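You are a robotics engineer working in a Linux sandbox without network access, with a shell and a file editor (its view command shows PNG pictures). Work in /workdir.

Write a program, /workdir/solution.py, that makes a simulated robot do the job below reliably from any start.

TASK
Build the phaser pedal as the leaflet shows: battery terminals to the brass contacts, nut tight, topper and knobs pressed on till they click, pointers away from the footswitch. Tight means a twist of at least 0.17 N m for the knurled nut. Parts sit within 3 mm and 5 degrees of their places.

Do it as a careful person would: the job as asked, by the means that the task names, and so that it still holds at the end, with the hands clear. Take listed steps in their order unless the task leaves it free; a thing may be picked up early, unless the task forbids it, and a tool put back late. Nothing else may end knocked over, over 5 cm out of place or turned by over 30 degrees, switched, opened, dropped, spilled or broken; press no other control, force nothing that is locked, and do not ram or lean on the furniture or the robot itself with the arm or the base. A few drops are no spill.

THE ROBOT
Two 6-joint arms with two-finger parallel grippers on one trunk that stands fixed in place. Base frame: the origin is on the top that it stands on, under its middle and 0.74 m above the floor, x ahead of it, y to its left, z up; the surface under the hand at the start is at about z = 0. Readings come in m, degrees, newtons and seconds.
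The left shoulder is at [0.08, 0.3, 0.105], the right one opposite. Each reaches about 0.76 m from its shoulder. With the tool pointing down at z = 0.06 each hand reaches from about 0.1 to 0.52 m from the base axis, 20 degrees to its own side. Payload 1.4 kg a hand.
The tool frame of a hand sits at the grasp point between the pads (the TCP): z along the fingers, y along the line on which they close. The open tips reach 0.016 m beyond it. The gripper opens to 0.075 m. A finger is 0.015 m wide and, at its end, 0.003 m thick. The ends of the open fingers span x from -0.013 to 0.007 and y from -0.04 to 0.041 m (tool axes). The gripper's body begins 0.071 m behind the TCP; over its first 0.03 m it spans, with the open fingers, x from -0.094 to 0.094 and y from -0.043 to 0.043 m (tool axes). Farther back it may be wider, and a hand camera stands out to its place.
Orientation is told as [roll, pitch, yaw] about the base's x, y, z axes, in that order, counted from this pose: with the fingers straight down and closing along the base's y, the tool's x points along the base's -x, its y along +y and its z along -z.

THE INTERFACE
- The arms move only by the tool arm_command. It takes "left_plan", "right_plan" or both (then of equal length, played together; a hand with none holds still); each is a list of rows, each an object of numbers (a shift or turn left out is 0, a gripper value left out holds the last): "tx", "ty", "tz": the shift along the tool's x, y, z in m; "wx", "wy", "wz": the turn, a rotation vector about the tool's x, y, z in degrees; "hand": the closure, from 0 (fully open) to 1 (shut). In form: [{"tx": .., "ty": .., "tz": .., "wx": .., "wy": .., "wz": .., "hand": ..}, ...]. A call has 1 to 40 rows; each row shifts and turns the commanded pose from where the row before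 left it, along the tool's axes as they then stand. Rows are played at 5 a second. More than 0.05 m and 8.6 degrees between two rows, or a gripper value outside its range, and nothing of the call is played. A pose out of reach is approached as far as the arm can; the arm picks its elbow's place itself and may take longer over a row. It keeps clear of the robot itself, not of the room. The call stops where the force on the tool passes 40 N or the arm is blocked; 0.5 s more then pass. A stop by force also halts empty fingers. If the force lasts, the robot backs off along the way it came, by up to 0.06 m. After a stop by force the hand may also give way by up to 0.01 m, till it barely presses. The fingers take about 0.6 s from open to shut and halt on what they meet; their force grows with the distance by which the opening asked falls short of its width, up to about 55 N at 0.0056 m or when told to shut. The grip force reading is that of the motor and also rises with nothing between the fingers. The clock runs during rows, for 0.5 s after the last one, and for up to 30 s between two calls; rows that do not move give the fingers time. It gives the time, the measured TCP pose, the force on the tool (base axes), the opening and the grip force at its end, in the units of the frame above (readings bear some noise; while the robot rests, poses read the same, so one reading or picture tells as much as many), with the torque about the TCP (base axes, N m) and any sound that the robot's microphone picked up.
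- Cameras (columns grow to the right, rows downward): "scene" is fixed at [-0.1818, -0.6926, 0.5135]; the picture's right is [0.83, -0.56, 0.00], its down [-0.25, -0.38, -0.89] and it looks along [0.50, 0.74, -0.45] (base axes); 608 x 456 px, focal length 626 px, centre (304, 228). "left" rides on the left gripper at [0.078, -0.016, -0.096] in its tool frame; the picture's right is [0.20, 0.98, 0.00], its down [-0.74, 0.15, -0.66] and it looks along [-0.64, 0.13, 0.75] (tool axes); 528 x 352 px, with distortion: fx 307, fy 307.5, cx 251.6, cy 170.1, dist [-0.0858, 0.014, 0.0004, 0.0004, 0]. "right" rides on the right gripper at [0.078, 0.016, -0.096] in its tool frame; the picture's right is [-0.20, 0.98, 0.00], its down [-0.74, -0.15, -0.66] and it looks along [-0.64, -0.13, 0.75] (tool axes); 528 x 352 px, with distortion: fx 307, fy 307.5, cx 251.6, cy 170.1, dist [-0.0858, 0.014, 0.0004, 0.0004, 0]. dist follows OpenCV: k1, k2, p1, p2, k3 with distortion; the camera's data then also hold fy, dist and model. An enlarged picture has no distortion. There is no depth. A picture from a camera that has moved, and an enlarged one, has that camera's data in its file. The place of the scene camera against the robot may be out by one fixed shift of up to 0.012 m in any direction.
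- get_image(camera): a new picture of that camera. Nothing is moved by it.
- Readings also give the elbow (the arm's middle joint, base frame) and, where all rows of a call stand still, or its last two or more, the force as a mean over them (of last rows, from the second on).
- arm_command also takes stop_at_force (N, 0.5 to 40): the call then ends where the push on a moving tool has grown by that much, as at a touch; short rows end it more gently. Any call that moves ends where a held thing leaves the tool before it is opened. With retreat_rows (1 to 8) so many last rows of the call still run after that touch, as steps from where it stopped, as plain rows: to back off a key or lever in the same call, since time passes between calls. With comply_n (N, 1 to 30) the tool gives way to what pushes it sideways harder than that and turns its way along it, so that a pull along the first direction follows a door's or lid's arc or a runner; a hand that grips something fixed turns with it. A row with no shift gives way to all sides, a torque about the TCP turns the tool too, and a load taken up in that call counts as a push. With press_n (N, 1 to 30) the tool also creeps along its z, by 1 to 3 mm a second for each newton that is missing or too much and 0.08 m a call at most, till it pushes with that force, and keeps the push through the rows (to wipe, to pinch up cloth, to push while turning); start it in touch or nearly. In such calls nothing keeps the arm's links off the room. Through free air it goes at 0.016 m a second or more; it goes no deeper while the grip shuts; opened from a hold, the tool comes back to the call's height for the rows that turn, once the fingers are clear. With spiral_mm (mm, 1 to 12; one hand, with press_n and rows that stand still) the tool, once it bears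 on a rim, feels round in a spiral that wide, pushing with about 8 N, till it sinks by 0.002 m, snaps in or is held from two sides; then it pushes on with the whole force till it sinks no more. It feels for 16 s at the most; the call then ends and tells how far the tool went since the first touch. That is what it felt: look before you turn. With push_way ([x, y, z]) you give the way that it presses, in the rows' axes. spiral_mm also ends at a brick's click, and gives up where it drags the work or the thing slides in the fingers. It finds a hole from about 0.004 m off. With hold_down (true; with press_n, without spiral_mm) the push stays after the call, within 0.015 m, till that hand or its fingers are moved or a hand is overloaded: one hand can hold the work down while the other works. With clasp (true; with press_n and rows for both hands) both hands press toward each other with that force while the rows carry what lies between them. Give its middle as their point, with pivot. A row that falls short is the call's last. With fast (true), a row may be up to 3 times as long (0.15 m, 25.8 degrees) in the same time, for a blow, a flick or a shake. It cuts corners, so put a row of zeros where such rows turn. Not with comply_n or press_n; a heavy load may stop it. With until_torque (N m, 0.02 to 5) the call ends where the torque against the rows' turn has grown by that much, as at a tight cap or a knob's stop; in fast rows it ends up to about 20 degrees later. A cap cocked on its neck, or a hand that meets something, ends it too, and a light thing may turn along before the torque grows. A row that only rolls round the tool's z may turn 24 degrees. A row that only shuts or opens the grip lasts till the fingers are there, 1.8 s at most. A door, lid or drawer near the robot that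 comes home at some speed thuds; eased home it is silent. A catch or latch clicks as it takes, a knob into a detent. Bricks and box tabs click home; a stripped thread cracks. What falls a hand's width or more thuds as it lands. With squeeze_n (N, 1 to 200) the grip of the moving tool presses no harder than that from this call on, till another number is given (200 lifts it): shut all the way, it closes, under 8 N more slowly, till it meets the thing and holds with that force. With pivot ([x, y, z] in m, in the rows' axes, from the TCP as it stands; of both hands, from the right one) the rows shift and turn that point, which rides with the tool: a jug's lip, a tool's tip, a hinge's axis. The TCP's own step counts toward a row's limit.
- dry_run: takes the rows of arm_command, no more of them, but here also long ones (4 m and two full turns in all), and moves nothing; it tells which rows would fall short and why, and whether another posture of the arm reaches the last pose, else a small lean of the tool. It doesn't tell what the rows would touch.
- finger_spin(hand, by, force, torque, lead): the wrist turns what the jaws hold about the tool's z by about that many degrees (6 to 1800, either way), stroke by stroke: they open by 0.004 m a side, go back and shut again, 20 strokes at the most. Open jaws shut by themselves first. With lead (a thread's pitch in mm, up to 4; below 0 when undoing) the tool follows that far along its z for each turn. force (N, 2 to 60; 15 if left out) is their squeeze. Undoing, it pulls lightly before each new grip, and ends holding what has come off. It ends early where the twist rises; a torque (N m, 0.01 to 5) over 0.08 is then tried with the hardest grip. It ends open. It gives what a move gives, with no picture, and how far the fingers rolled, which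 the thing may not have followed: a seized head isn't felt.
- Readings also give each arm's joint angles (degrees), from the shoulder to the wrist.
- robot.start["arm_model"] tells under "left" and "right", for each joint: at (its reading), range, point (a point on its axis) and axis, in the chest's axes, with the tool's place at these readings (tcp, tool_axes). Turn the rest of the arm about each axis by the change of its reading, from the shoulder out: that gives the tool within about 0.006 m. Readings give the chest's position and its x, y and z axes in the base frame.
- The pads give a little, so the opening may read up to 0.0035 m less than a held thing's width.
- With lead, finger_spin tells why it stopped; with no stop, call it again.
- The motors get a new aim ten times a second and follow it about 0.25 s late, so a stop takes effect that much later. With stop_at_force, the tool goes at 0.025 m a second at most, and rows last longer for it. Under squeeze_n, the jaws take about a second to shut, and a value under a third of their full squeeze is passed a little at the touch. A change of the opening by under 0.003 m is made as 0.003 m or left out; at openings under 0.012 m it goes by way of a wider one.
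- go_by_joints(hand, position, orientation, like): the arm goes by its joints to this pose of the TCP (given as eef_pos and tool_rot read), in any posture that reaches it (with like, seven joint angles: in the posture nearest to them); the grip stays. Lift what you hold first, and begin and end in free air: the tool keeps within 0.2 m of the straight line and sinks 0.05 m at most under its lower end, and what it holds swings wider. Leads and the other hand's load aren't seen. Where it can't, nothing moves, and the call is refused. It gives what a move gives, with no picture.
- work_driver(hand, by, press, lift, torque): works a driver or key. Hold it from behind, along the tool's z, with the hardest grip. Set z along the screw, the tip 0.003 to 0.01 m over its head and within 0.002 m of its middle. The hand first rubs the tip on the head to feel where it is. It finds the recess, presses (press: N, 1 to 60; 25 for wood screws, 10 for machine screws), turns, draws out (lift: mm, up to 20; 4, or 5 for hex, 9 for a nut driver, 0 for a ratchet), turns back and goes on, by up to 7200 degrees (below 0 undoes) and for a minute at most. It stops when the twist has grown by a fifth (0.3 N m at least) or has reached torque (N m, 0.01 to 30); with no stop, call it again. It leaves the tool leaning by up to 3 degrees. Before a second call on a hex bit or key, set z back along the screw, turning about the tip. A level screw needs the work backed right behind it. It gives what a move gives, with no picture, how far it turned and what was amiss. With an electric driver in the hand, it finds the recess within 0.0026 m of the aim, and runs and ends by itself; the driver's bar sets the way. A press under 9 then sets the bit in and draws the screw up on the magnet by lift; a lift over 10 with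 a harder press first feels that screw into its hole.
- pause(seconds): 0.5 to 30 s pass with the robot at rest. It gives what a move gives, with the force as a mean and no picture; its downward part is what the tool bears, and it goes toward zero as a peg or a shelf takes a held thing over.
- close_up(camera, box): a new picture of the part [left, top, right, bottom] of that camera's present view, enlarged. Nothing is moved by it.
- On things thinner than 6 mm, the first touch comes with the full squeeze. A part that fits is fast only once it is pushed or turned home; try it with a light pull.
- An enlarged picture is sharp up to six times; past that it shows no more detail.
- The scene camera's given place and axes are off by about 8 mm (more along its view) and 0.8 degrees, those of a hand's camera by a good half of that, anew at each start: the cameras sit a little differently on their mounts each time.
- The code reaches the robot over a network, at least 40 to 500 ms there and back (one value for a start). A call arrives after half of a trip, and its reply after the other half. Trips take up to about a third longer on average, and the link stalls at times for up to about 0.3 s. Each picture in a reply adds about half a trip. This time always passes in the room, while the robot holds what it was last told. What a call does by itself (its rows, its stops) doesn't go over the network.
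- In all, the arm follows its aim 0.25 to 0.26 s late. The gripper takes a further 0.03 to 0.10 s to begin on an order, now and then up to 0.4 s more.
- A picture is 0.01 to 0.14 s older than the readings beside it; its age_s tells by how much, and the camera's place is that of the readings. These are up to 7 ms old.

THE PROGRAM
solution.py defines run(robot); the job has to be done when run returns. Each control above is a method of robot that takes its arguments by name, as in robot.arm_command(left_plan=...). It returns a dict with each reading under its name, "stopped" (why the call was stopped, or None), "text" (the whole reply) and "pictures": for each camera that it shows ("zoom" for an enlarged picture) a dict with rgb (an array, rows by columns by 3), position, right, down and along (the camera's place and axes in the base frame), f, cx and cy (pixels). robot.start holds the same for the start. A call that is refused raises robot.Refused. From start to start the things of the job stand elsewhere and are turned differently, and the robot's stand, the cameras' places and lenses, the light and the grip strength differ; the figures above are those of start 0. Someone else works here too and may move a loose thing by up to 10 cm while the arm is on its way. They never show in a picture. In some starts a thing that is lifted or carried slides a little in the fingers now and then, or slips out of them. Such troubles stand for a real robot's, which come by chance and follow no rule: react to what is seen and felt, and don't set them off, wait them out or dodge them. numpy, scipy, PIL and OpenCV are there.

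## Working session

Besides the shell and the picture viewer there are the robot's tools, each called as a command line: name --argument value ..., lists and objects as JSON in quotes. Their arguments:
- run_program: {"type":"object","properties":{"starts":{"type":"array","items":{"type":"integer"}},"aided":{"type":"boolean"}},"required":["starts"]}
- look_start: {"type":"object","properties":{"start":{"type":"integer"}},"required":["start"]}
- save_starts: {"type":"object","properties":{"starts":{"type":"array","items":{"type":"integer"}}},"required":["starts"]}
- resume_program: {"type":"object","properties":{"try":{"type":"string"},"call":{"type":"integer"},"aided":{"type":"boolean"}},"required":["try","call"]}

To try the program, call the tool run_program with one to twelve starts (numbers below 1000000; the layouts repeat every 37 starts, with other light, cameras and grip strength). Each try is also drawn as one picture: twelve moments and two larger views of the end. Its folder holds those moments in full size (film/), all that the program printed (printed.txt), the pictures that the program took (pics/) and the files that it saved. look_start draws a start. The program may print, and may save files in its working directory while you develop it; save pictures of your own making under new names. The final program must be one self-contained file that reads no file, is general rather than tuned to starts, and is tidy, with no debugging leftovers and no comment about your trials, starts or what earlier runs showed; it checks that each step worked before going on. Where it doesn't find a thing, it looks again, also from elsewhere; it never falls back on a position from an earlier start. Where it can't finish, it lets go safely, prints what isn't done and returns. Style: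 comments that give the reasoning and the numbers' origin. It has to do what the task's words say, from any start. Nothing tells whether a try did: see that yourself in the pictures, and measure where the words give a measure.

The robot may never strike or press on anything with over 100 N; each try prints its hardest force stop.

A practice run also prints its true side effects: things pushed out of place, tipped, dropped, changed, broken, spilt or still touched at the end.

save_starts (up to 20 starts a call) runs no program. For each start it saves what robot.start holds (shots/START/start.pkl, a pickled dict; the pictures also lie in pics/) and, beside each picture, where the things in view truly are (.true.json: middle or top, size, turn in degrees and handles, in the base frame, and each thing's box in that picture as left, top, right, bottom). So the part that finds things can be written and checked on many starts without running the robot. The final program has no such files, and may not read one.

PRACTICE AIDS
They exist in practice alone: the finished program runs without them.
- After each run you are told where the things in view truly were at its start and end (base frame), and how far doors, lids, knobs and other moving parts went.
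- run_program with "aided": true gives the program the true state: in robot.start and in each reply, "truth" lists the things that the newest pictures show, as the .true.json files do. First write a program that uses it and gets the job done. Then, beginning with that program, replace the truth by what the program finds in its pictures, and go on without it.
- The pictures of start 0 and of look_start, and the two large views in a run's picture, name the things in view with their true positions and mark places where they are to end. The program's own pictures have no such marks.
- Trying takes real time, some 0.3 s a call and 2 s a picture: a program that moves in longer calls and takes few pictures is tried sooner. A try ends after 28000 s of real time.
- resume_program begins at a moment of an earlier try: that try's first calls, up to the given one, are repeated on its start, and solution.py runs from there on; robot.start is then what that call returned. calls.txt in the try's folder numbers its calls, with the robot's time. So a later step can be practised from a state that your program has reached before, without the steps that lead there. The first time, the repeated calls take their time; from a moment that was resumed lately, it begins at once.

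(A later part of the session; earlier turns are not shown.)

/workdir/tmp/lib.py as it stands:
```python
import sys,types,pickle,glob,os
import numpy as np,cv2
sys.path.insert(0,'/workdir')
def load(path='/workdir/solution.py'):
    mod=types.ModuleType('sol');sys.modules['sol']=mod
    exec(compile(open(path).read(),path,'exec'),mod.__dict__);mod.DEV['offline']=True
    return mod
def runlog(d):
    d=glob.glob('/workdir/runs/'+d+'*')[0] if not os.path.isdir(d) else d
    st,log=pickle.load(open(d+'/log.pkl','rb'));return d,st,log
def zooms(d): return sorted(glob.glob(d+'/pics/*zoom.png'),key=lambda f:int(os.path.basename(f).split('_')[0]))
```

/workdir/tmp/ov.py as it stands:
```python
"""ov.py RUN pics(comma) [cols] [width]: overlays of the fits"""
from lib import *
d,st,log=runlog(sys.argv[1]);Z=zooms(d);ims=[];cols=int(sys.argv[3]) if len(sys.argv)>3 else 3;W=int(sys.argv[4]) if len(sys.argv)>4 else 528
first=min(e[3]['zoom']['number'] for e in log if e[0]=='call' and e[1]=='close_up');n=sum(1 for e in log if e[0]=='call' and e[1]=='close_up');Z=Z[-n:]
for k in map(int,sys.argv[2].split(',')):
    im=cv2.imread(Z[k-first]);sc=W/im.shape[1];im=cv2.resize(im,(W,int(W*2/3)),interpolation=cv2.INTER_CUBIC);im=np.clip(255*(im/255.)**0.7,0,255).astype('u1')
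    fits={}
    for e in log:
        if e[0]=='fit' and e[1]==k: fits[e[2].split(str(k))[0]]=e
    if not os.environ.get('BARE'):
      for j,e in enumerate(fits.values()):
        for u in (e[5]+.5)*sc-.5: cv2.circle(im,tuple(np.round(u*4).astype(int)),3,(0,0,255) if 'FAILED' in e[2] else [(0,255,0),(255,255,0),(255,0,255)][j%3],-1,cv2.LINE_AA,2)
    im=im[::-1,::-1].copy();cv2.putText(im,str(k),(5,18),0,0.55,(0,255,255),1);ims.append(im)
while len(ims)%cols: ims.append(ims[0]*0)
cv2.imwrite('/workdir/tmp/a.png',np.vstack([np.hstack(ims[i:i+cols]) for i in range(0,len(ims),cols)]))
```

```bash
cd /workdir && cat src/a_geom.py src/c_belief.py src/z_dev.py tmp/expd.py tmp/exp.py build.py tmp/ed.py
```

```text
from dataclasses import dataclass, replace
from functools import lru_cache
from itertools import combinations_with_replacement, product

import cv2
import numpy as np
from scipy.spatial import ConvexHull
from scipy.spatial.transform import Rotation


# ---------------------------------------------------------------------------------------------
# Poses. Everything inside the program is in millimetres and degrees; a pose is a 4 x 4 matrix.
# ---------------------------------------------------------------------------------------------

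def pose(place=(0, 0, 0), yaw=0.0, pitch=0.0, roll=0.0):
    out = np.eye(4)
    out[:3, :3] = Rotation.from_euler("xyz", [roll, pitch, yaw], degrees=True).as_matrix()
    out[:3, 3] = place
    return out


def inv(a):
    out = np.eye(4)
    out[:3, :3] = a[:3, :3].T
    out[:3, 3] = -a[:3, :3].T @ a[:3, 3]
    return out


def apply(a, points):
    return np.asarray(points, float) @ a[:3, :3].T + a[:3, 3]


def nudge(a, step):
    """The pose shifted by step[:3] and turned about its own origin by step[3:] (outer axes)."""
    out = a.copy()
    out[:3, 3] += step[:3]
    out[:3, :3] = cv2.Rodrigues(np.radians(np.asarray(step[3:], float)))[0] @ a[:3, :3]
    return out


def gap(a, b):
    """The step that nudges b into a."""
    turn = Rotation.from_matrix(a[:3, :3] @ b[:3, :3].T).as_rotvec(degrees=True)
    return np.r_[a[:3, 3] - b[:3, 3], turn]


def wrap(angle, period=360.0):
    return (angle + period / 2) % period - period / 2


def yaw_of(a):
    """The heading of a pose, taken from its y axis so that it also serves a hand that points down."""
    return np.degrees(np.arctan2(-a[0, 1], a[1, 1]))


def tilt_of(a):
    return np.degrees(np.arccos(np.clip(a[2, 2], -1, 1)))


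def lifted(a, height):
    return nudge(a, [0, 0, height, 0, 0, 0])


def norm(v):
    return float(np.linalg.norm(v))


def unit(v):
    return v / np.linalg.norm(v, axis=-1, keepdims=True)


# The tool's axes with the fingers straight down, closing along y.
DOWN = np.diag([-1.0, 1.0, -1.0, 1.0])


def hand_pose(place, yaw=0.0, pitch=0.0, roll=0.0):
    """A tool pose: fingers down, leaning by pitch and roll in its own heading yaw."""
    return pose(place, yaw, pitch, roll) @ DOWN


# ---------------------------------------------------------------------------------------------
# Shapes: the edges that a thing shows in a picture, and convex solids that hide what is behind.
# ---------------------------------------------------------------------------------------------

def ring(x, y, z, radius, sides=24, phase=0.0):
    angle = np.radians(phase) + np.arange(sides) * 2 * np.pi / sides
    return np.c_[x + radius * np.cos(angle), y + radius * np.sin(angle), np.full(sides, float(z))]


def rect(x0, x1, y0, y1, z):
    return np.array([[x0, y0, z], [x1, y0, z], [x1, y1, z], [x0, y1, z]], float)


class Shape:
    def __init__(self):
        self.lines = []     # (start, end, weight) of every sharp edge
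        self.tubes = []     # (start, end, radius, weight): their outline depends on the view
        self.solids = []    # corner points of convex solids
        self._planes = None

    def loop(self, points, weight=1.0, closed=True):
        points = np.asarray(points, float)
        ends = np.roll(points, -1, 0) if closed else points[1:]
        self.lines += [(a, b, weight) for a, b in zip(points, ends)]

    def solid(self, *points):
        self.solids.append(np.vstack(points))

    def prism(self, low, high, weights=(1, 1, 1)):
        """A convex solid between two outlines; the weights are of its lower, upright and upper edges."""
        self.solid(low, high)
        if weights[0]:
            self.loop(low, weights[0])
        if weights[1]:
            self.lines += [(a, b, weights[1]) for a, b in zip(low, high)]
        if weights[2]:
            self.loop(high, weights[2])

    def box(self, x0, x1, y0, y1, z0, z1, weights=(1, 1, 1)):
        self.prism(rect(x0, x1, y0, y1, z0), rect(x0, x1, y0, y1, z1), weights)

    def post(self, x, y, z0, z1, radius, weights=(1, 1, 1)):
        """An upright cylinder."""
        self.prism(ring(x, y, z0, radius), ring(x, y, z1, radius), (weights[0], 0, weights[2]))
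        self.tubes.append((np.array([x, y, z0], float), np.array([x, y, z1], float), radius, weights[1]))

    def add(self, other, at):
        """Builds another shape in at a pose; returns the whole."""
        self.lines += [(apply(at, a), apply(at, b), w) for a, b, w in other.lines]
        self.tubes += [(apply(at, a), apply(at, b), r, w) for a, b, r, w in other.tubes]
        self.solids += [apply(at, s) for s in other.solids]
        self._planes = None
        return self

    def corners(self):
        """The corners of the box round it."""
        points = np.vstack(self.solids)
        return np.stack(np.meshgrid(*zip(points.min(0), points.max(0))), -1).reshape(-1, 3)

    def segments(self, eye):
        """Starts, ends and weights of all edges as seen from the point eye, hidden ones included."""
        found = list(self.lines)
        for a, b, radius, weight in self.tubes:
            axis = (b - a) / norm(b - a)
            toward = (eye - a) - axis * ((eye - a) @ axis)
            cos = min(radius / norm(toward), 1.0)
            toward = toward / norm(toward)
            for side in (-1, 1):
                out = radius * (cos * toward + side * np.sqrt(1 - cos * cos) * np.cross(axis, toward))
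                found.append((a + out, b + out, weight))
        if not found:
            return np.zeros((0, 3)), np.zeros((0, 3)), np.zeros(0)
        return tuple(np.array(column, float) for column in zip(*found))

    def hides(self, eye, points, grow=-0.12):
        """Which points lie behind or in a solid. Shrunk a little, a solid leaves its own edges in view."""
        if self._planes is None:
            self._planes = []
            for corners in self.solids:
                middle = corners.mean(0)
                planes = np.unique(ConvexHull(corners).equations.round(6), axis=0)
                self._planes.append((planes, middle, np.linalg.norm(corners - middle, axis=1).max()))
        rays = points - eye
        length2 = (rays * rays).sum(1)
        hidden = np.zeros(len(points), bool)
        for planes, middle, radius in self._planes:
            to_middle = middle - eye
            miss2 = to_middle @ to_middle - (rays @ to_middle) ** 2 / length2
            near = np.nonzero((miss2 < (radius + 2 * abs(grow)) ** 2) & ~hidden)[0]
            if not len(near):
                continue
            rate = rays[near] @ planes[:, :3].T
            rate[np.abs(rate) < 1e-9] = 1e-9
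            cross = -(planes[:, :3] @ eye + planes[:, 3] - grow) / rate
            enter = np.where(rate < 0, cross, 0).max(1)
            leave = np.where(rate > 0, cross, 1).min(1)
            hidden[near] = enter < leave
        return hidden
from a_geom import *


# ---------------------------------------------------------------------------------------------
# What is believed about the arms, the cameras and the things: one Kalman filter for all of it.
# Since the errors are tied together, a part's place as seen from a hand is known much better
# than the place of either, and every picture also calibrates the arm that took it.
# ---------------------------------------------------------------------------------------------

class Belief:
    def __init__(self):
        self.cov = np.zeros((0, 0))
        self.owners = []

    def claim(self, spread, correct):
        """Adds six unknowns with these standard deviations; correct(step) applies a change to them."""
        slot = slice(len(self.cov), len(self.cov) + 6)
        self.cov = np.pad(self.cov, (0, 6))
        self.owners.append((slot, correct))
        self.fade(slot, 0, spread)
        return slot

    def fade(self, slot, kept, spread):
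        """Keeps a share of what is known of six unknowns and adds fresh doubt."""
        self.cov[slot] *= kept
        self.cov[:, slot] *= kept
        self.cov[slot, slot] += np.diag(np.square(spread))

    def learn(self, rates, sureness, miss):
        """Takes in a fitted pose. miss() is the step still wanting to it, sureness the fit's information."""
        tied = self.cov @ rates.T
        doubt = rates @ tied
        for _ in range(3):      # repeated, because turns of a few degrees are not quite linear
            step = tied @ np.linalg.solve(doubt + 1e-9 * np.eye(len(doubt)), miss())
            for slot, correct in self.owners:
                correct(step[slot])
        self.cov -= tied @ np.linalg.solve(np.eye(len(doubt)) + sureness @ doubt, sureness) @ tied.T
        self.cov = (self.cov + self.cov.T) / 2


def lever(arm):
    """How a step of a body shows at a point that lies by arm from its origin."""
    out = np.eye(6)
    out[:3, 3:] = np.radians(np.cross(np.eye(3), arm)).T
    return out


class Uncertain:
    """Something with a pose(), and with rates() that tell how this changes with each unknown of the belief."""

    def rates_from(self, other):
        """The rates of its pose as another sees it."""
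        return self.rates() - lever(self.pose()[:3, 3] - other.pose()[:3, 3]) @ other.rates()

    def doubt_from(self, other):
        rates = self.rates_from(other)
        return rates @ self.belief.cov @ rates.T


class Frame(Uncertain):
    """Something that stands free or rides on a parent."""

    def __init__(self, belief, parent, local, spread):
        self.belief, self.parent, self.local = belief, parent, local
        self.slot = belief.claim(spread, self.correct)

    def correct(self, step):
        self.local = nudge(self.local, step)

    def pose(self):
        return self.local if self.parent is None else self.parent.pose() @ self.local

    def rates(self):
        if self.parent is None:
            out = np.zeros((6, len(self.belief.cov)))
            out[:, self.slot] = np.eye(6)
            return out
        on = self.parent.pose()
        out = lever(on[:3, :3] @ self.local[:3, 3]) @ self.parent.rates()
        out[:, self.slot] += np.kron(np.eye(2), on[:3, :3])
        return out

    def put(self, parent, local, spread):
        """Starts afresh from a new pose."""
        self.parent, self.local = parent, local
        self.belief.fade(self.slot, 0, spread)

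    def hand_to(self, parent, spread):
        """Stays where it is, give or take the spread, but rides on another parent from now on."""
        before, now = self.rates(), self.pose()
        self.parent, self.local = parent, now if parent is None else inv(parent.pose()) @ now
        after = self.rates()
        own = after[:, self.slot].copy()
        after[:, self.slot] = 0
        change = np.eye(len(self.belief.cov))
        change[self.slot] = own.T @ (before - after)
        self.belief.cov = change @ self.belief.cov @ change.T
        self.loosen(spread)

    def loosen(self, spread):
        self.belief.fade(self.slot, 1, spread)
# development harness
import pickle, os, time, io, traceback
np.set_printoptions(precision=2, suppress=True, linewidth=220)
DEV = dict(calls=0, pics=0, t=0.0, log=[], level=1, ov={}, truth={})
NM = {'pedal base': 'base', 'pedal jack': 'jack', 'block battery': 'battery', 'phaser circuit board': 'board', 'pedal shell': 'shell', 'knurled nut': 'nut', 'footswitch topper': 'topper', 'pointer knob': 'knob'}


def trace(msg, picture=None, sighting=None, level=1):
    if level <= DEV['level']:
        line = f"{DEV['calls']:3d} {DEV['t']:5.1f} {msg}"
        if not DEV.get('offline'):
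            with open('trace.txt', 'a') as f:
                print(line, file=f)
        if DEV.get('offline') or not msg.startswith((' ', 'CHECK')):
            print(line, flush=True)
    if picture is not None and not DEV.get('offline'):
        DEV['log'].append(('fit', picture.number, msg, sighting.camera, sighting.at, sighting.outline(3.0).pixels.astype(np.float32), [k for k, v in globals().items() if isinstance(v, Kind) and v.shape is sighting.shape][:1], [(None if not isinstance(s, Shape) else ([k for k, v in globals().items() if isinstance(v, Kind) and v.shape is s] or [float(np.ptp(np.vstack(s.solids[:1] + s.solids[4:5])[:, 1]) - 12.84)])[0], a, g) for s, a, g in sighting.screens]))


class Recorder:
    def __init__(self, robot):
        self.robot, self.start, self.Refused = robot, robot.start, robot.Refused

    def __getattr__(self, name):
        def call(**k):
            try:
                r = getattr(self.robot, name)(**k)
            except self.robot.Refused as e:
                trace(f'REFUSED {name} {e}')
                raise
            DEV['calls'] += 1
            DEV['t'] = r.get('time_s', DEV['t'])
            lite = {a: b for a, b in r.items() if a != 'pictures'}
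            if name == 'close_up':
                DEV['pics'] += 1
                r['pictures']['zoom']['number'] = DEV['pics']
                lite['zoom'] = {a: b for a, b in r['pictures']['zoom'].items() if a != 'rgb'}
            elif name != 'dry_run':
                extra = [l for l in r['text'].split('\n') if l.strip() and not l.startswith(('time_s', 'left_', 'right_', 'chest')) and 'joints allow' not in l]
                opts = ' '.join(f'{a}={b}' for a, b in k.items() if not a.endswith('_plan') and a != 'push_way')
                side = k.get('hand') or ('left' if 'left_plan' in k else 'right')
                if opts or r['stopped'] or extra or DEV['level'] > 1:
                    trace(f"      {name} {opts} F{np.array(r[side + '_force'])} M{np.array(r[side + '_moment'])} w{1000 * r[side + '_gripper_width']:.1f} {r['stopped']} | {' '.join(extra)[:400]}")
            for t in r.get('truth') or []:
                if t['name'] in NM:
                    DEV['truth'].setdefault(DEV['calls'], []).append(t)
            DEV['log'].append(('call', name, k, lite))
            return r
        return call


class Pk(pickle.Pickler):
    def persistent_id(self, o):
        if isinstance(o, Recorder):
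            return 'ROBOT'
        if isinstance(o, (type, Kind)):
            for k, v in globals().items():
                if v is o:
                    return k


def checkpoint(job, name):
    trace(f'CHECKPOINT {name} at call {DEV["calls"]}')
    if not DEV.get('offline'):
        with open(f'ck{DEV["calls"]}.pkl', 'wb') as f:
            Pk(f).dump((job, name, DEV['calls']))


def restore(robot, path):
    class Up(pickle.Unpickler):
        def persistent_load(self, k):
            return robot if k == 'ROBOT' else globals()[k]
    job, name, DEV['calls'] = Up(open(path, 'rb')).load()
    return job


def show_truth(*names):
    if DEV['truth']:
        k = max(DEV['truth'])
        trace('TRUTH ' + ' | '.join(f"{NM[t['name']]} {np.array(t['centre']) * 1000} z{t['foot_top_z'][0] * 1000:.0f} y{t['yaw']:.0f} t{t['tilt']}" + ''.join(f' {a}={b}' for a, b in t.items() if a not in ('name', 'centre', 'size', 'yaw', 'tilt', 'foot_top_z', 'box')) for t in DEV['truth'][k] if not names or NM[t['name']] in names))


final_run = run


def run(robot):
    t0 = time.time()
    robot = Recorder(robot)
    try:
        main(robot)
    except Exception:
        print(traceback.format_exc())
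    finally:
        print('real', time.time() - t0, 'cpu', time.process_time())
        if not DEV.get('offline'):
            pickle.dump((robot.start, DEV['log']), open('log.pkl', 'wb'))


def truth(*names):
    t = DEV['truth'].get(max(DEV['truth'])) if DEV['truth'] else []
    return ' '.join(f"{NM[x['name']]} {np.array(x['centre']) * 1000} z{x['foot_top_z'][0] * 1000:.0f}-{x['foot_top_z'][1] * 1000:.0f} y{x['yaw']:.0f} t{x['tilt']}" for x in t if NM[x['name']] in names)


def extra(r):
    return ' '.join(l[:100] for l in r['text'].split('\n') if l.strip() and not l.startswith(('time_s', 'left_', 'right_', 'chest')) and 'joints allow' not in l)
DROPS = {'battery': 3, 'circuit board': 3}
LAST = 4


def main(robot):
    job = Job(robot)
    rng = np.random.default_rng(int(abs(robot.start['left_eef_pos'][2]) * 1e6) + 1)
    plain = Job.insert

    def insert(self, thing):
        arm = thing.arm
        if DROPS.get(thing.name, 0) <= 0:
            return plain(self, thing)
        DROPS[thing.name] -= 1
        homes = np.mean([p.home[:2, 3] for p in self.parts if p.arm is arm and p.home is not None], axis=0)
        for _ in range(50):
            place = (thing.home[:2, 3] + homes) / 2 + rng.normal(0, 8, 2)
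            tool = hand_pose((*place, 110), rng.uniform(-100, 60), rng.uniform(-35, 35), rng.uniform(-30, 30))
            if arm.reaches(tool) and self.room_for(thing, tool, 60, 0) and arm.clears(tool):
                break
        self.travel(arm, tool)
        arm.load = None
        thing.lose(fallen=True)
        arm.stay(3, opening=WIDEST)
        arm.stay(3)
        raise Trouble(f'DROPPED {thing.name}')
    Job.insert = insert
    job.survey()
    for part in job.parts[:LAST]:
        for _ in range(24):
            try:
                for arm in job.arms:
                    if arm.load is not None and job.base.found:
                        job.give_up(arm)
                if not part.done:
                    job.fit(part)
            except Trouble as trouble:
                trace(f"TROUBLE {trouble}")
                checkpoint(job, 'trouble')
                if 'no hand' in str(trouble):
                    DEV['nohand'] = DEV.get('nohand', 0) + 1
                    if DEV['nohand'] > 2:
                        return
        if not part.done:
            return
def main(robot):
    final_run(robot)
import re,sys,glob
"""build.py EXP  -> dev build;  build.py final -> the finished program"""
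final=sys.argv[1]=='final'
files=sorted(glob.glob('/workdir/src/[a-y]_*.py'))+([] if final else ['/workdir/src/z_dev.py',sys.argv[1]])
out=''
for f in files:
    s=open(f).read()
    s=re.sub(r'^from [a-z]_\w+ import \*\n','',s,flags=re.M)
    if final: s=re.sub(r'^.*#DEV\n','',s,flags=re.M)
    out+=s.strip('\n')+'\n\n\n'
open(sys.argv[2] if len(sys.argv)>2 else '/workdir/solution.py','w').write(out.rstrip('\n')+'\n')
def sub(s,a,b,n=1):
    assert s.count(a)>=1,a
    return s.replace(a,b) if n==0 else s.replace(a,b,n)
def between(s,a,b,new):
    i=s.index(a);j=s.index(b,i);return s[:i]+new+s[j:]
class F:
    def __init__(s,n):
        import glob;s.p=glob.glob(f'/workdir/src/{n}_*.py')[0];s.s=open(s.p).read()
    def sub(s,a,b,n=1): s.s=sub(s.s,a,b,n);return s
    def between(s,a,b,new): s.s=between(s.s,a,b,new);return s
    def save(s): open(s.p,'w').write(s.s)
```

```bash
cd /workdir && ls runs | tail -30; grep -n -A60 "held first jack" runs/034_start81/trace.txt | cut -c1-230 | head -90
```

```text
030_start49
030_start50
030_start51
030_start52
031_start37
032_start37
033_start37
033_start39
033_start40
033_start43
033_start44
033_start46
033_start47
033_start48
033_start51
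033_start52
033_start53
033_start54
034_start74
034_start76
034_start78
034_start79
034_start80
034_start81
034_start82
034_start84
034_start86
034_start88
034_start89
034_start91
49: 33  45.1   held first jack: [-1.06  0.33 -1.6  -0.31 -1.07 -0.39]
50- 35  49.8    see base l23 0.50/0.79 s3 len 1376 d[ 0.01 -0.83  2.03 -0.    0.09  0.06]
51- 35  49.8    see first jack l23 0.52/0.84 s1 len 66 d[ 0.1  -0.07 -0.11 -0.03 -0.04  0.2 ]
52- 36  49.8    see base r24 0.46/0.74 s4 len 1195 d[ 0.6  -0.55 -0.   -0.09  0.33 -0.18]
53- 36  49.8      rival first jack 0.70 s2 -> 0.72 s1 len 89 d[-0.24  0.36  0.42  1.47  0.36  0.89]
54- 36  49.8    see first jack r24 0.46/0.70 s2 len 91 d[-0.16  0.15  0.35  0.25  0.06  0.08]
55- 36  49.8   watch first jack: miss [-1.43 -1.89 80.82 -8.78 -1.06 -0.2 ] doubt [0.18 0.16 0.19 0.35 0.57 0.42]
56- 38  52.7    see base l25 0.49/0.80 s13 len 1089 d[-0.62  0.52  1.05 -0.    0.51 -0.08]
57- 38  52.7    see first jack l25 0.52/0.84 s0 len 67 d[ 0.03 -0.07 -0.1  -0.08  0.03 -0.04]
58- 39  52.7    see base r26 0.53/0.77 s2 len 946 d[ 0.26  0.33 -0.25 -0.04  0.05 -0.02]
59- 39  52.7      rival first jack 0.66 s8 -> 0.66 s1 len 77 d[-0.26  0.58  0.67  1.63  0.8   0.43]
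60- 39  52.7    see first jack r26 0.27/0.66 s8 len 76 d[-0.08  0.48  0.48  0.12  0.19 -0.09]
61- 39  52.7   watch first jack: miss [-1.85 -0.2  17.96  0.08  0.17 -0.24] doubt [0.09 0.08 0.11 0.32 0.52 0.28]
62- 41  54.8      rival base 0.45 s10 -> 0.79 s6 len 964 d[ 2.49  1.2   0.97 -0.06  0.03  0.25] SWITCH
63- 41  54.8    see base l27 0.50/0.79 s6 len 964 d[ 2.49  1.2   0.97 -0.06  0.03  0.25]
64- 41  54.8    see first jack l27 0.51/0.80 s1 len 84 d[ 0.01 -0.03 -0.07 -0.09  0.09 -0.04]
65- 42  54.8      rival base 0.73 s31 -> 0.73 s1 len 937 d[-2.38 -0.96 -0.09 -0.04  0.01 -0.29]
66- 42  54.8    see base r28 0.36/0.73 s31 len 939 d[-2.23 -0.83 -0.24 -0.04  0.01 -0.28]
67- 42  54.8      rival first jack 0.61 s1 -> 0.68 s3 len 77 d[-0.26  0.36  0.35  3.66  1.62  1.95]
68- 42  54.8    see first jack r28 0.31/0.61 s1 len 74 d[-0.04  0.07  0.13  0.08  0.17 -0.12]
69- 42  54.8   watch first jack: miss [-2.38  2.02  7.86  0.69  0.38 -0.14] doubt [0.07 0.07 0.1  0.23 0.36 0.21]
70- 44  57.1    see base l29 0.50/0.79 s6 len 925 d[-0.45  0.22 -0.32 -0.06  0.2   0.08]
71- 44  57.1    see first jack l29 0.52/0.81 s0 len 84 d[ 0.01 -0.03 -0.06 -0.05  0.01 -0.01]
72- 45  57.1    see base r30 0.52/0.75 s2 len 940 d[-0.19 -0.1   0.26 -0.01 -0.04 -0.06]
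73- 45  57.1      rival first jack 0.70 s4 -> 0.64 s6 len 84 d[ 0.88 -1.94  0.46  3.94  1.75  2.17]
74- 45  57.1    see first jack r30 0.32/0.70 s4 len 72 d[-0.07  0.19  0.36  0.08  0.09 -0.04]
75- 45  57.1   watch first jack: miss [-1.45  0.48  7.56  0.33  0.45 -0.01] doubt [0.07 0.07 0.1  0.2  0.29 0.17]
76- 47  59.1    see base l31 0.50/0.79 s5 len 921 d[-0.51  0.35  0.27  0.08  0.1   0.04]
77- 47  59.1    see first jack l31 0.52/0.82 s1 len 84 d[ 0.02 -0.01 -0.06 -0.03  0.02 -0.04]
78- 48  59.1    see base r32 0.53/0.74 s1 len 948 d[-0.12 -0.08  0.21 -0.02 -0.04 -0.03]
79- 48  59.1      rival first jack 0.66 s1 -> 0.61 s9 len 87 d[ 1.06 -2.38  0.15  4.13  1.83  2.47]
80- 48  59.1    see first jack r32 0.33/0.66 s1 len 74 d[-0.02  0.05  0.11  0.06  0.05 -0.03]
81- 48  59.1   watch first jack: miss [-0.64  0.87  7.58  0.48  0.17 -0.07] doubt [0.06 0.06 0.09 0.18 0.26 0.16]
82- 50  61.6    see base l33 0.42/0.79 s18 len 954 d[-0.4  -1.28  0.7  -0.15  0.13 -0.1 ]
83- 50  61.6    see first jack l33 0.52/0.81 s0 len 84 d[ 0.02 -0.02 -0.05 -0.01 -0.03 -0.01]
84- 51  61.6    see base r34 0.52/0.76 s1 len 937 d[-0.06 -0.06  0.15 -0.03 -0.05 -0.02]
85- 51  61.6      rival first jack 0.65 s2 -> 0.43 s12 len 61 d[ 0.49 -1.19 -4.75  8.47  3.24  3.23]
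86- 51  61.6    see first jack r34 0.32/0.65 s2 len 72 d[-0.05  0.13  0.23  0.05  0.05 -0.02]
87- 51  61.6   watch first jack: miss [ 0.35  0.67  7.99 -0.22 -0.21 -0.04] doubt [0.06 0.06 0.1  0.17 0.24 0.15]
88- 52  64.4   lowered first jack to 0.0: [ 0.25 -0.21  2.93 -0.33 -0.28 -0.04] F 2.8
89- 54  66.1    see base l35 0.48/0.78 s11 len 905 d[-0.57 -0.03 -1.48 -0.01  0.03 -0.1 ]
90- 54  66.1    see first jack l35 0.46/0.81 s0 len 62 d[-0.09  0.08 -0.02 -0.09  0.33 -0.17]
91- 55  66.1    see base r36 0.55/0.76 s2 len 898 d[ 0.01 -0.17  0.37 -0.01 -0.01  0.05]
92- 55  66.1      rival first jack 0.53 s5 -> 0.71 s5 len 46 d[ 0.35 -0.78  2.16  6.98  3.42 -0.55] SWITCH
93- 55  66.1    see first jack r36 0.29/0.71 s5 len 46 d[ 0.35 -0.78  2.16  6.98  3.42 -0.55]
94- 55  66.1   watch first jack: miss [ 0.34 -1.34  2.3   7.54  0.47 -0.7 ] doubt [0.36 0.29 0.49 1.15 1.49 0.75]
95- 55  66.1 first jack caught at [ 0.34 -1.34  2.3   7.54  0.47 -0.7 ]
96- 57  68.8    see base l37 0.49/0.80 s9 len 1064 d[ 1.06  0.82  1.05 -0.14  0.18  0.17]
97- 57  68.8      rival first jack 0.27 s1 -> 0.70 s17 len 80 d[-1.46  2.68 -7.35  6.31  3.37  0.93] SWITCH
98- 57  68.8    see first jack l37 0.29/0.70 s17 len 80 d[-1.46  2.68 -7.35  6.31  3.37  0.93]
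99- 58  68.8    see base r38 0.52/0.75 s1 len 919 d[ 0.21  0.21 -0.08  0.01 -0.04  0.04]
100- 58  68.8      rival first jack 0.32 s6 -> 0.71 s17 len 80 d[  0.94  -1.66   5.47 -11.83  -5.28   0.64] SWITCH
101- 58  68.8    see first jack r38 0.26/0.71 s17 len 80 d[  0.94  -1.66   5.47 -11.83  -5.28   0.64]
102- 58  68.8   watch first jack: miss [-1.26  0.95 11.49 -5.98  0.57  1.34] doubt [0.35 0.27 0.39 0.82 1.39 0.58]
103- 60  70.8    see base l39 0.49/0.80 s10 len 1149 d[-1.46 -0.83  0.3   0.11  0.1  -0.25]
104- 60  70.8    see first jack l39 0.43/0.82 s12 len 84 d[ 0.19 -0.3  -0.09 -1.05 -1.58 -0.85]
105- 61  70.8    see base r40 0.53/0.76 s1 len 959 d[ 0.07  0.14  0.   -0.01 -0.03  0.04]
106- 61  70.8      rival first jack 0.70 s1 -> 0.67 s2 len 78 d[-0.12  0.18  0.28  2.42  1.4   2.13]
107- 61  70.8    see first jack r40 0.41/0.70 s1 len 75 d[0.   0.01 0.19 0.15 0.06 0.05]
108- 61  70.8   watch first jack: miss [ 2.07 -1.01 20.99 -2.46 -1.06 -0.53] doubt [0.11 0.09 0.11 0.32 0.48 0.28]
109- 63  72.9    see base l41 0.52/0.80 s4 len 994 d[-0.79  0.03  0.15  0.04  0.21  0.01]
--
247:140 153.1   held first jack: [-0.65  0.4  -0.13 -0.25 -0.21 -0.03]
248-142 157.5    see base l82 0.50/0.79 s5 len 1328 d[ 0.01 -1.76  0.25  0.17 -0.15  0.09]
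249-142 157.5    see first jack l82 0.53/0.80 s1 len 86 d[-0.06  0.11  0.16 -0.03 -0.01  0.21]
250-143 157.5    see base r83 0.47/0.74 s4 len 1175 d[-0.39  0.79 -1.9   0.15  0.25  0.01]
251-143 157.5      rival first jack 0.67 s3 -> 0.69 s1 len 94 d[-0.17  0.37  0.65  1.76  0.87  1.25]
252-143 157.5    see first jack r83 0.44/0.67 s3 len 94 d[-0.23 -0.    0.69  0.22  0.17  0.07]
253-143 157.5   watch first jack: miss [ 1.79 -1.16 82.05 -8.87 -1.22  0.24] doubt [0.17 0.15 0.18 0.26 0.35 0.26]
254-145 160.4    see base l84 0.51/0.80 s15 len 1096 d[-0.47  0.88  0.94  0.11  0.52 -0.06]
255-145 160.4    see first jack l84 0.53/0.83 s1 len 84 d[ 0.04 -0.05 -0.1  -0.05  0.   -0.1 ]
256-146 160.4    see base r85 0.53/0.76 s3 len 945 d[-0.18 -0.28 -0.07 -0.09 -0.    0.06]
257-146 160.4      rival first jack 0.70 s7 -> 0.71 s1 len 84 d[-0.3   0.56  0.61  1.54  0.67  0.28]
258-146 160.4    see first jack r85 0.37/0.70 s7 len 81 d[-0.12  0.42  0.45  0.21  0.12 -0.06]
259-146 160.4   watch first jack: miss [-1.01 -0.75 18.48 -0.25 -0.19 -0.06] doubt [0.08 0.08 0.11 0.22 0.3  0.2 ]
260-148 162.4    see base l86 0.40/0.79 s24 len 943 d[ 0.82  1.04  0.53 -0.06  0.3   0.22]
261-148 162.4    see first jack l86 0.52/0.80 s1 len 85 d[-0.01 -0.04 -0.07 -0.08  0.1  -0.03]
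262-149 162.4    see base r87 0.51/0.75 s1 len 941 d[-0.16 -0.21  0.1  -0.06 -0.03  0.01]
263-149 162.4      rival first jack 0.67 s2 -> 0.69 s1 len 81 d[-0.22  0.3   0.4   2.11  0.99  0.66]
264-149 162.4    see first jack r87 0.37/0.67 s2 len 80 d[-0.09  0.11  0.29  0.1   0.08 -0.04]
265-149 162.4   watch first jack: miss [-1.83  1.47  8.45  0.6   0.37 -0.03] doubt [0.07 0.07 0.1  0.19 0.27 0.17]
266-151 164.6    see base l88 0.52/0.79 s4 len 941 d[0.41 0.35 0.37 0.01 0.05 0.09]
267-151 164.6    see first jack l88 0.53/0.82 s1 len 85 d[ 0.02 -0.02 -0.07  0.   -0.04  0.02]
268-152 164.6    see base r89 0.53/0.76 s2 len 941 d[-0.16 -0.2   0.1  -0.07 -0.03  0.02]
269-152 164.6      rival first jack 0.67 s1 -> 0.70 s0 len 82 d[-0.11  0.26  0.25  1.42  0.56  0.09]
270-152 164.6    see first jack r89 0.38/0.67 s1 len 80 d[-0.05  0.11  0.16  0.09  0.07 -0.04]
271-152 164.6   watch first jack: miss [-0.73  0.72  7.66  0.36  0.18 -0.08] doubt [0.06 0.07 0.1  0.17 0.24 0.16]
272-154 166.6    see base l90 0.53/0.79 s2 len 938 d[ 0.08 -0.16  0.35 -0.05  0.04  0.05]
273-154 166.6    see first jack l90 0.52/0.82 s0 len 85 d[ 0.01 -0.02 -0.05 -0.01 -0.03 -0.  ]
274-155 166.6    see base r91 0.54/0.76 s1 len 935 d[-0.09 -0.13  0.03 -0.05 -0.02  0.  ]
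```

```bash
cd /workdir/tmp && python3 ov.py 034_start81 33,34,35,36,37,38 3 600
```

```text
(no output)
```

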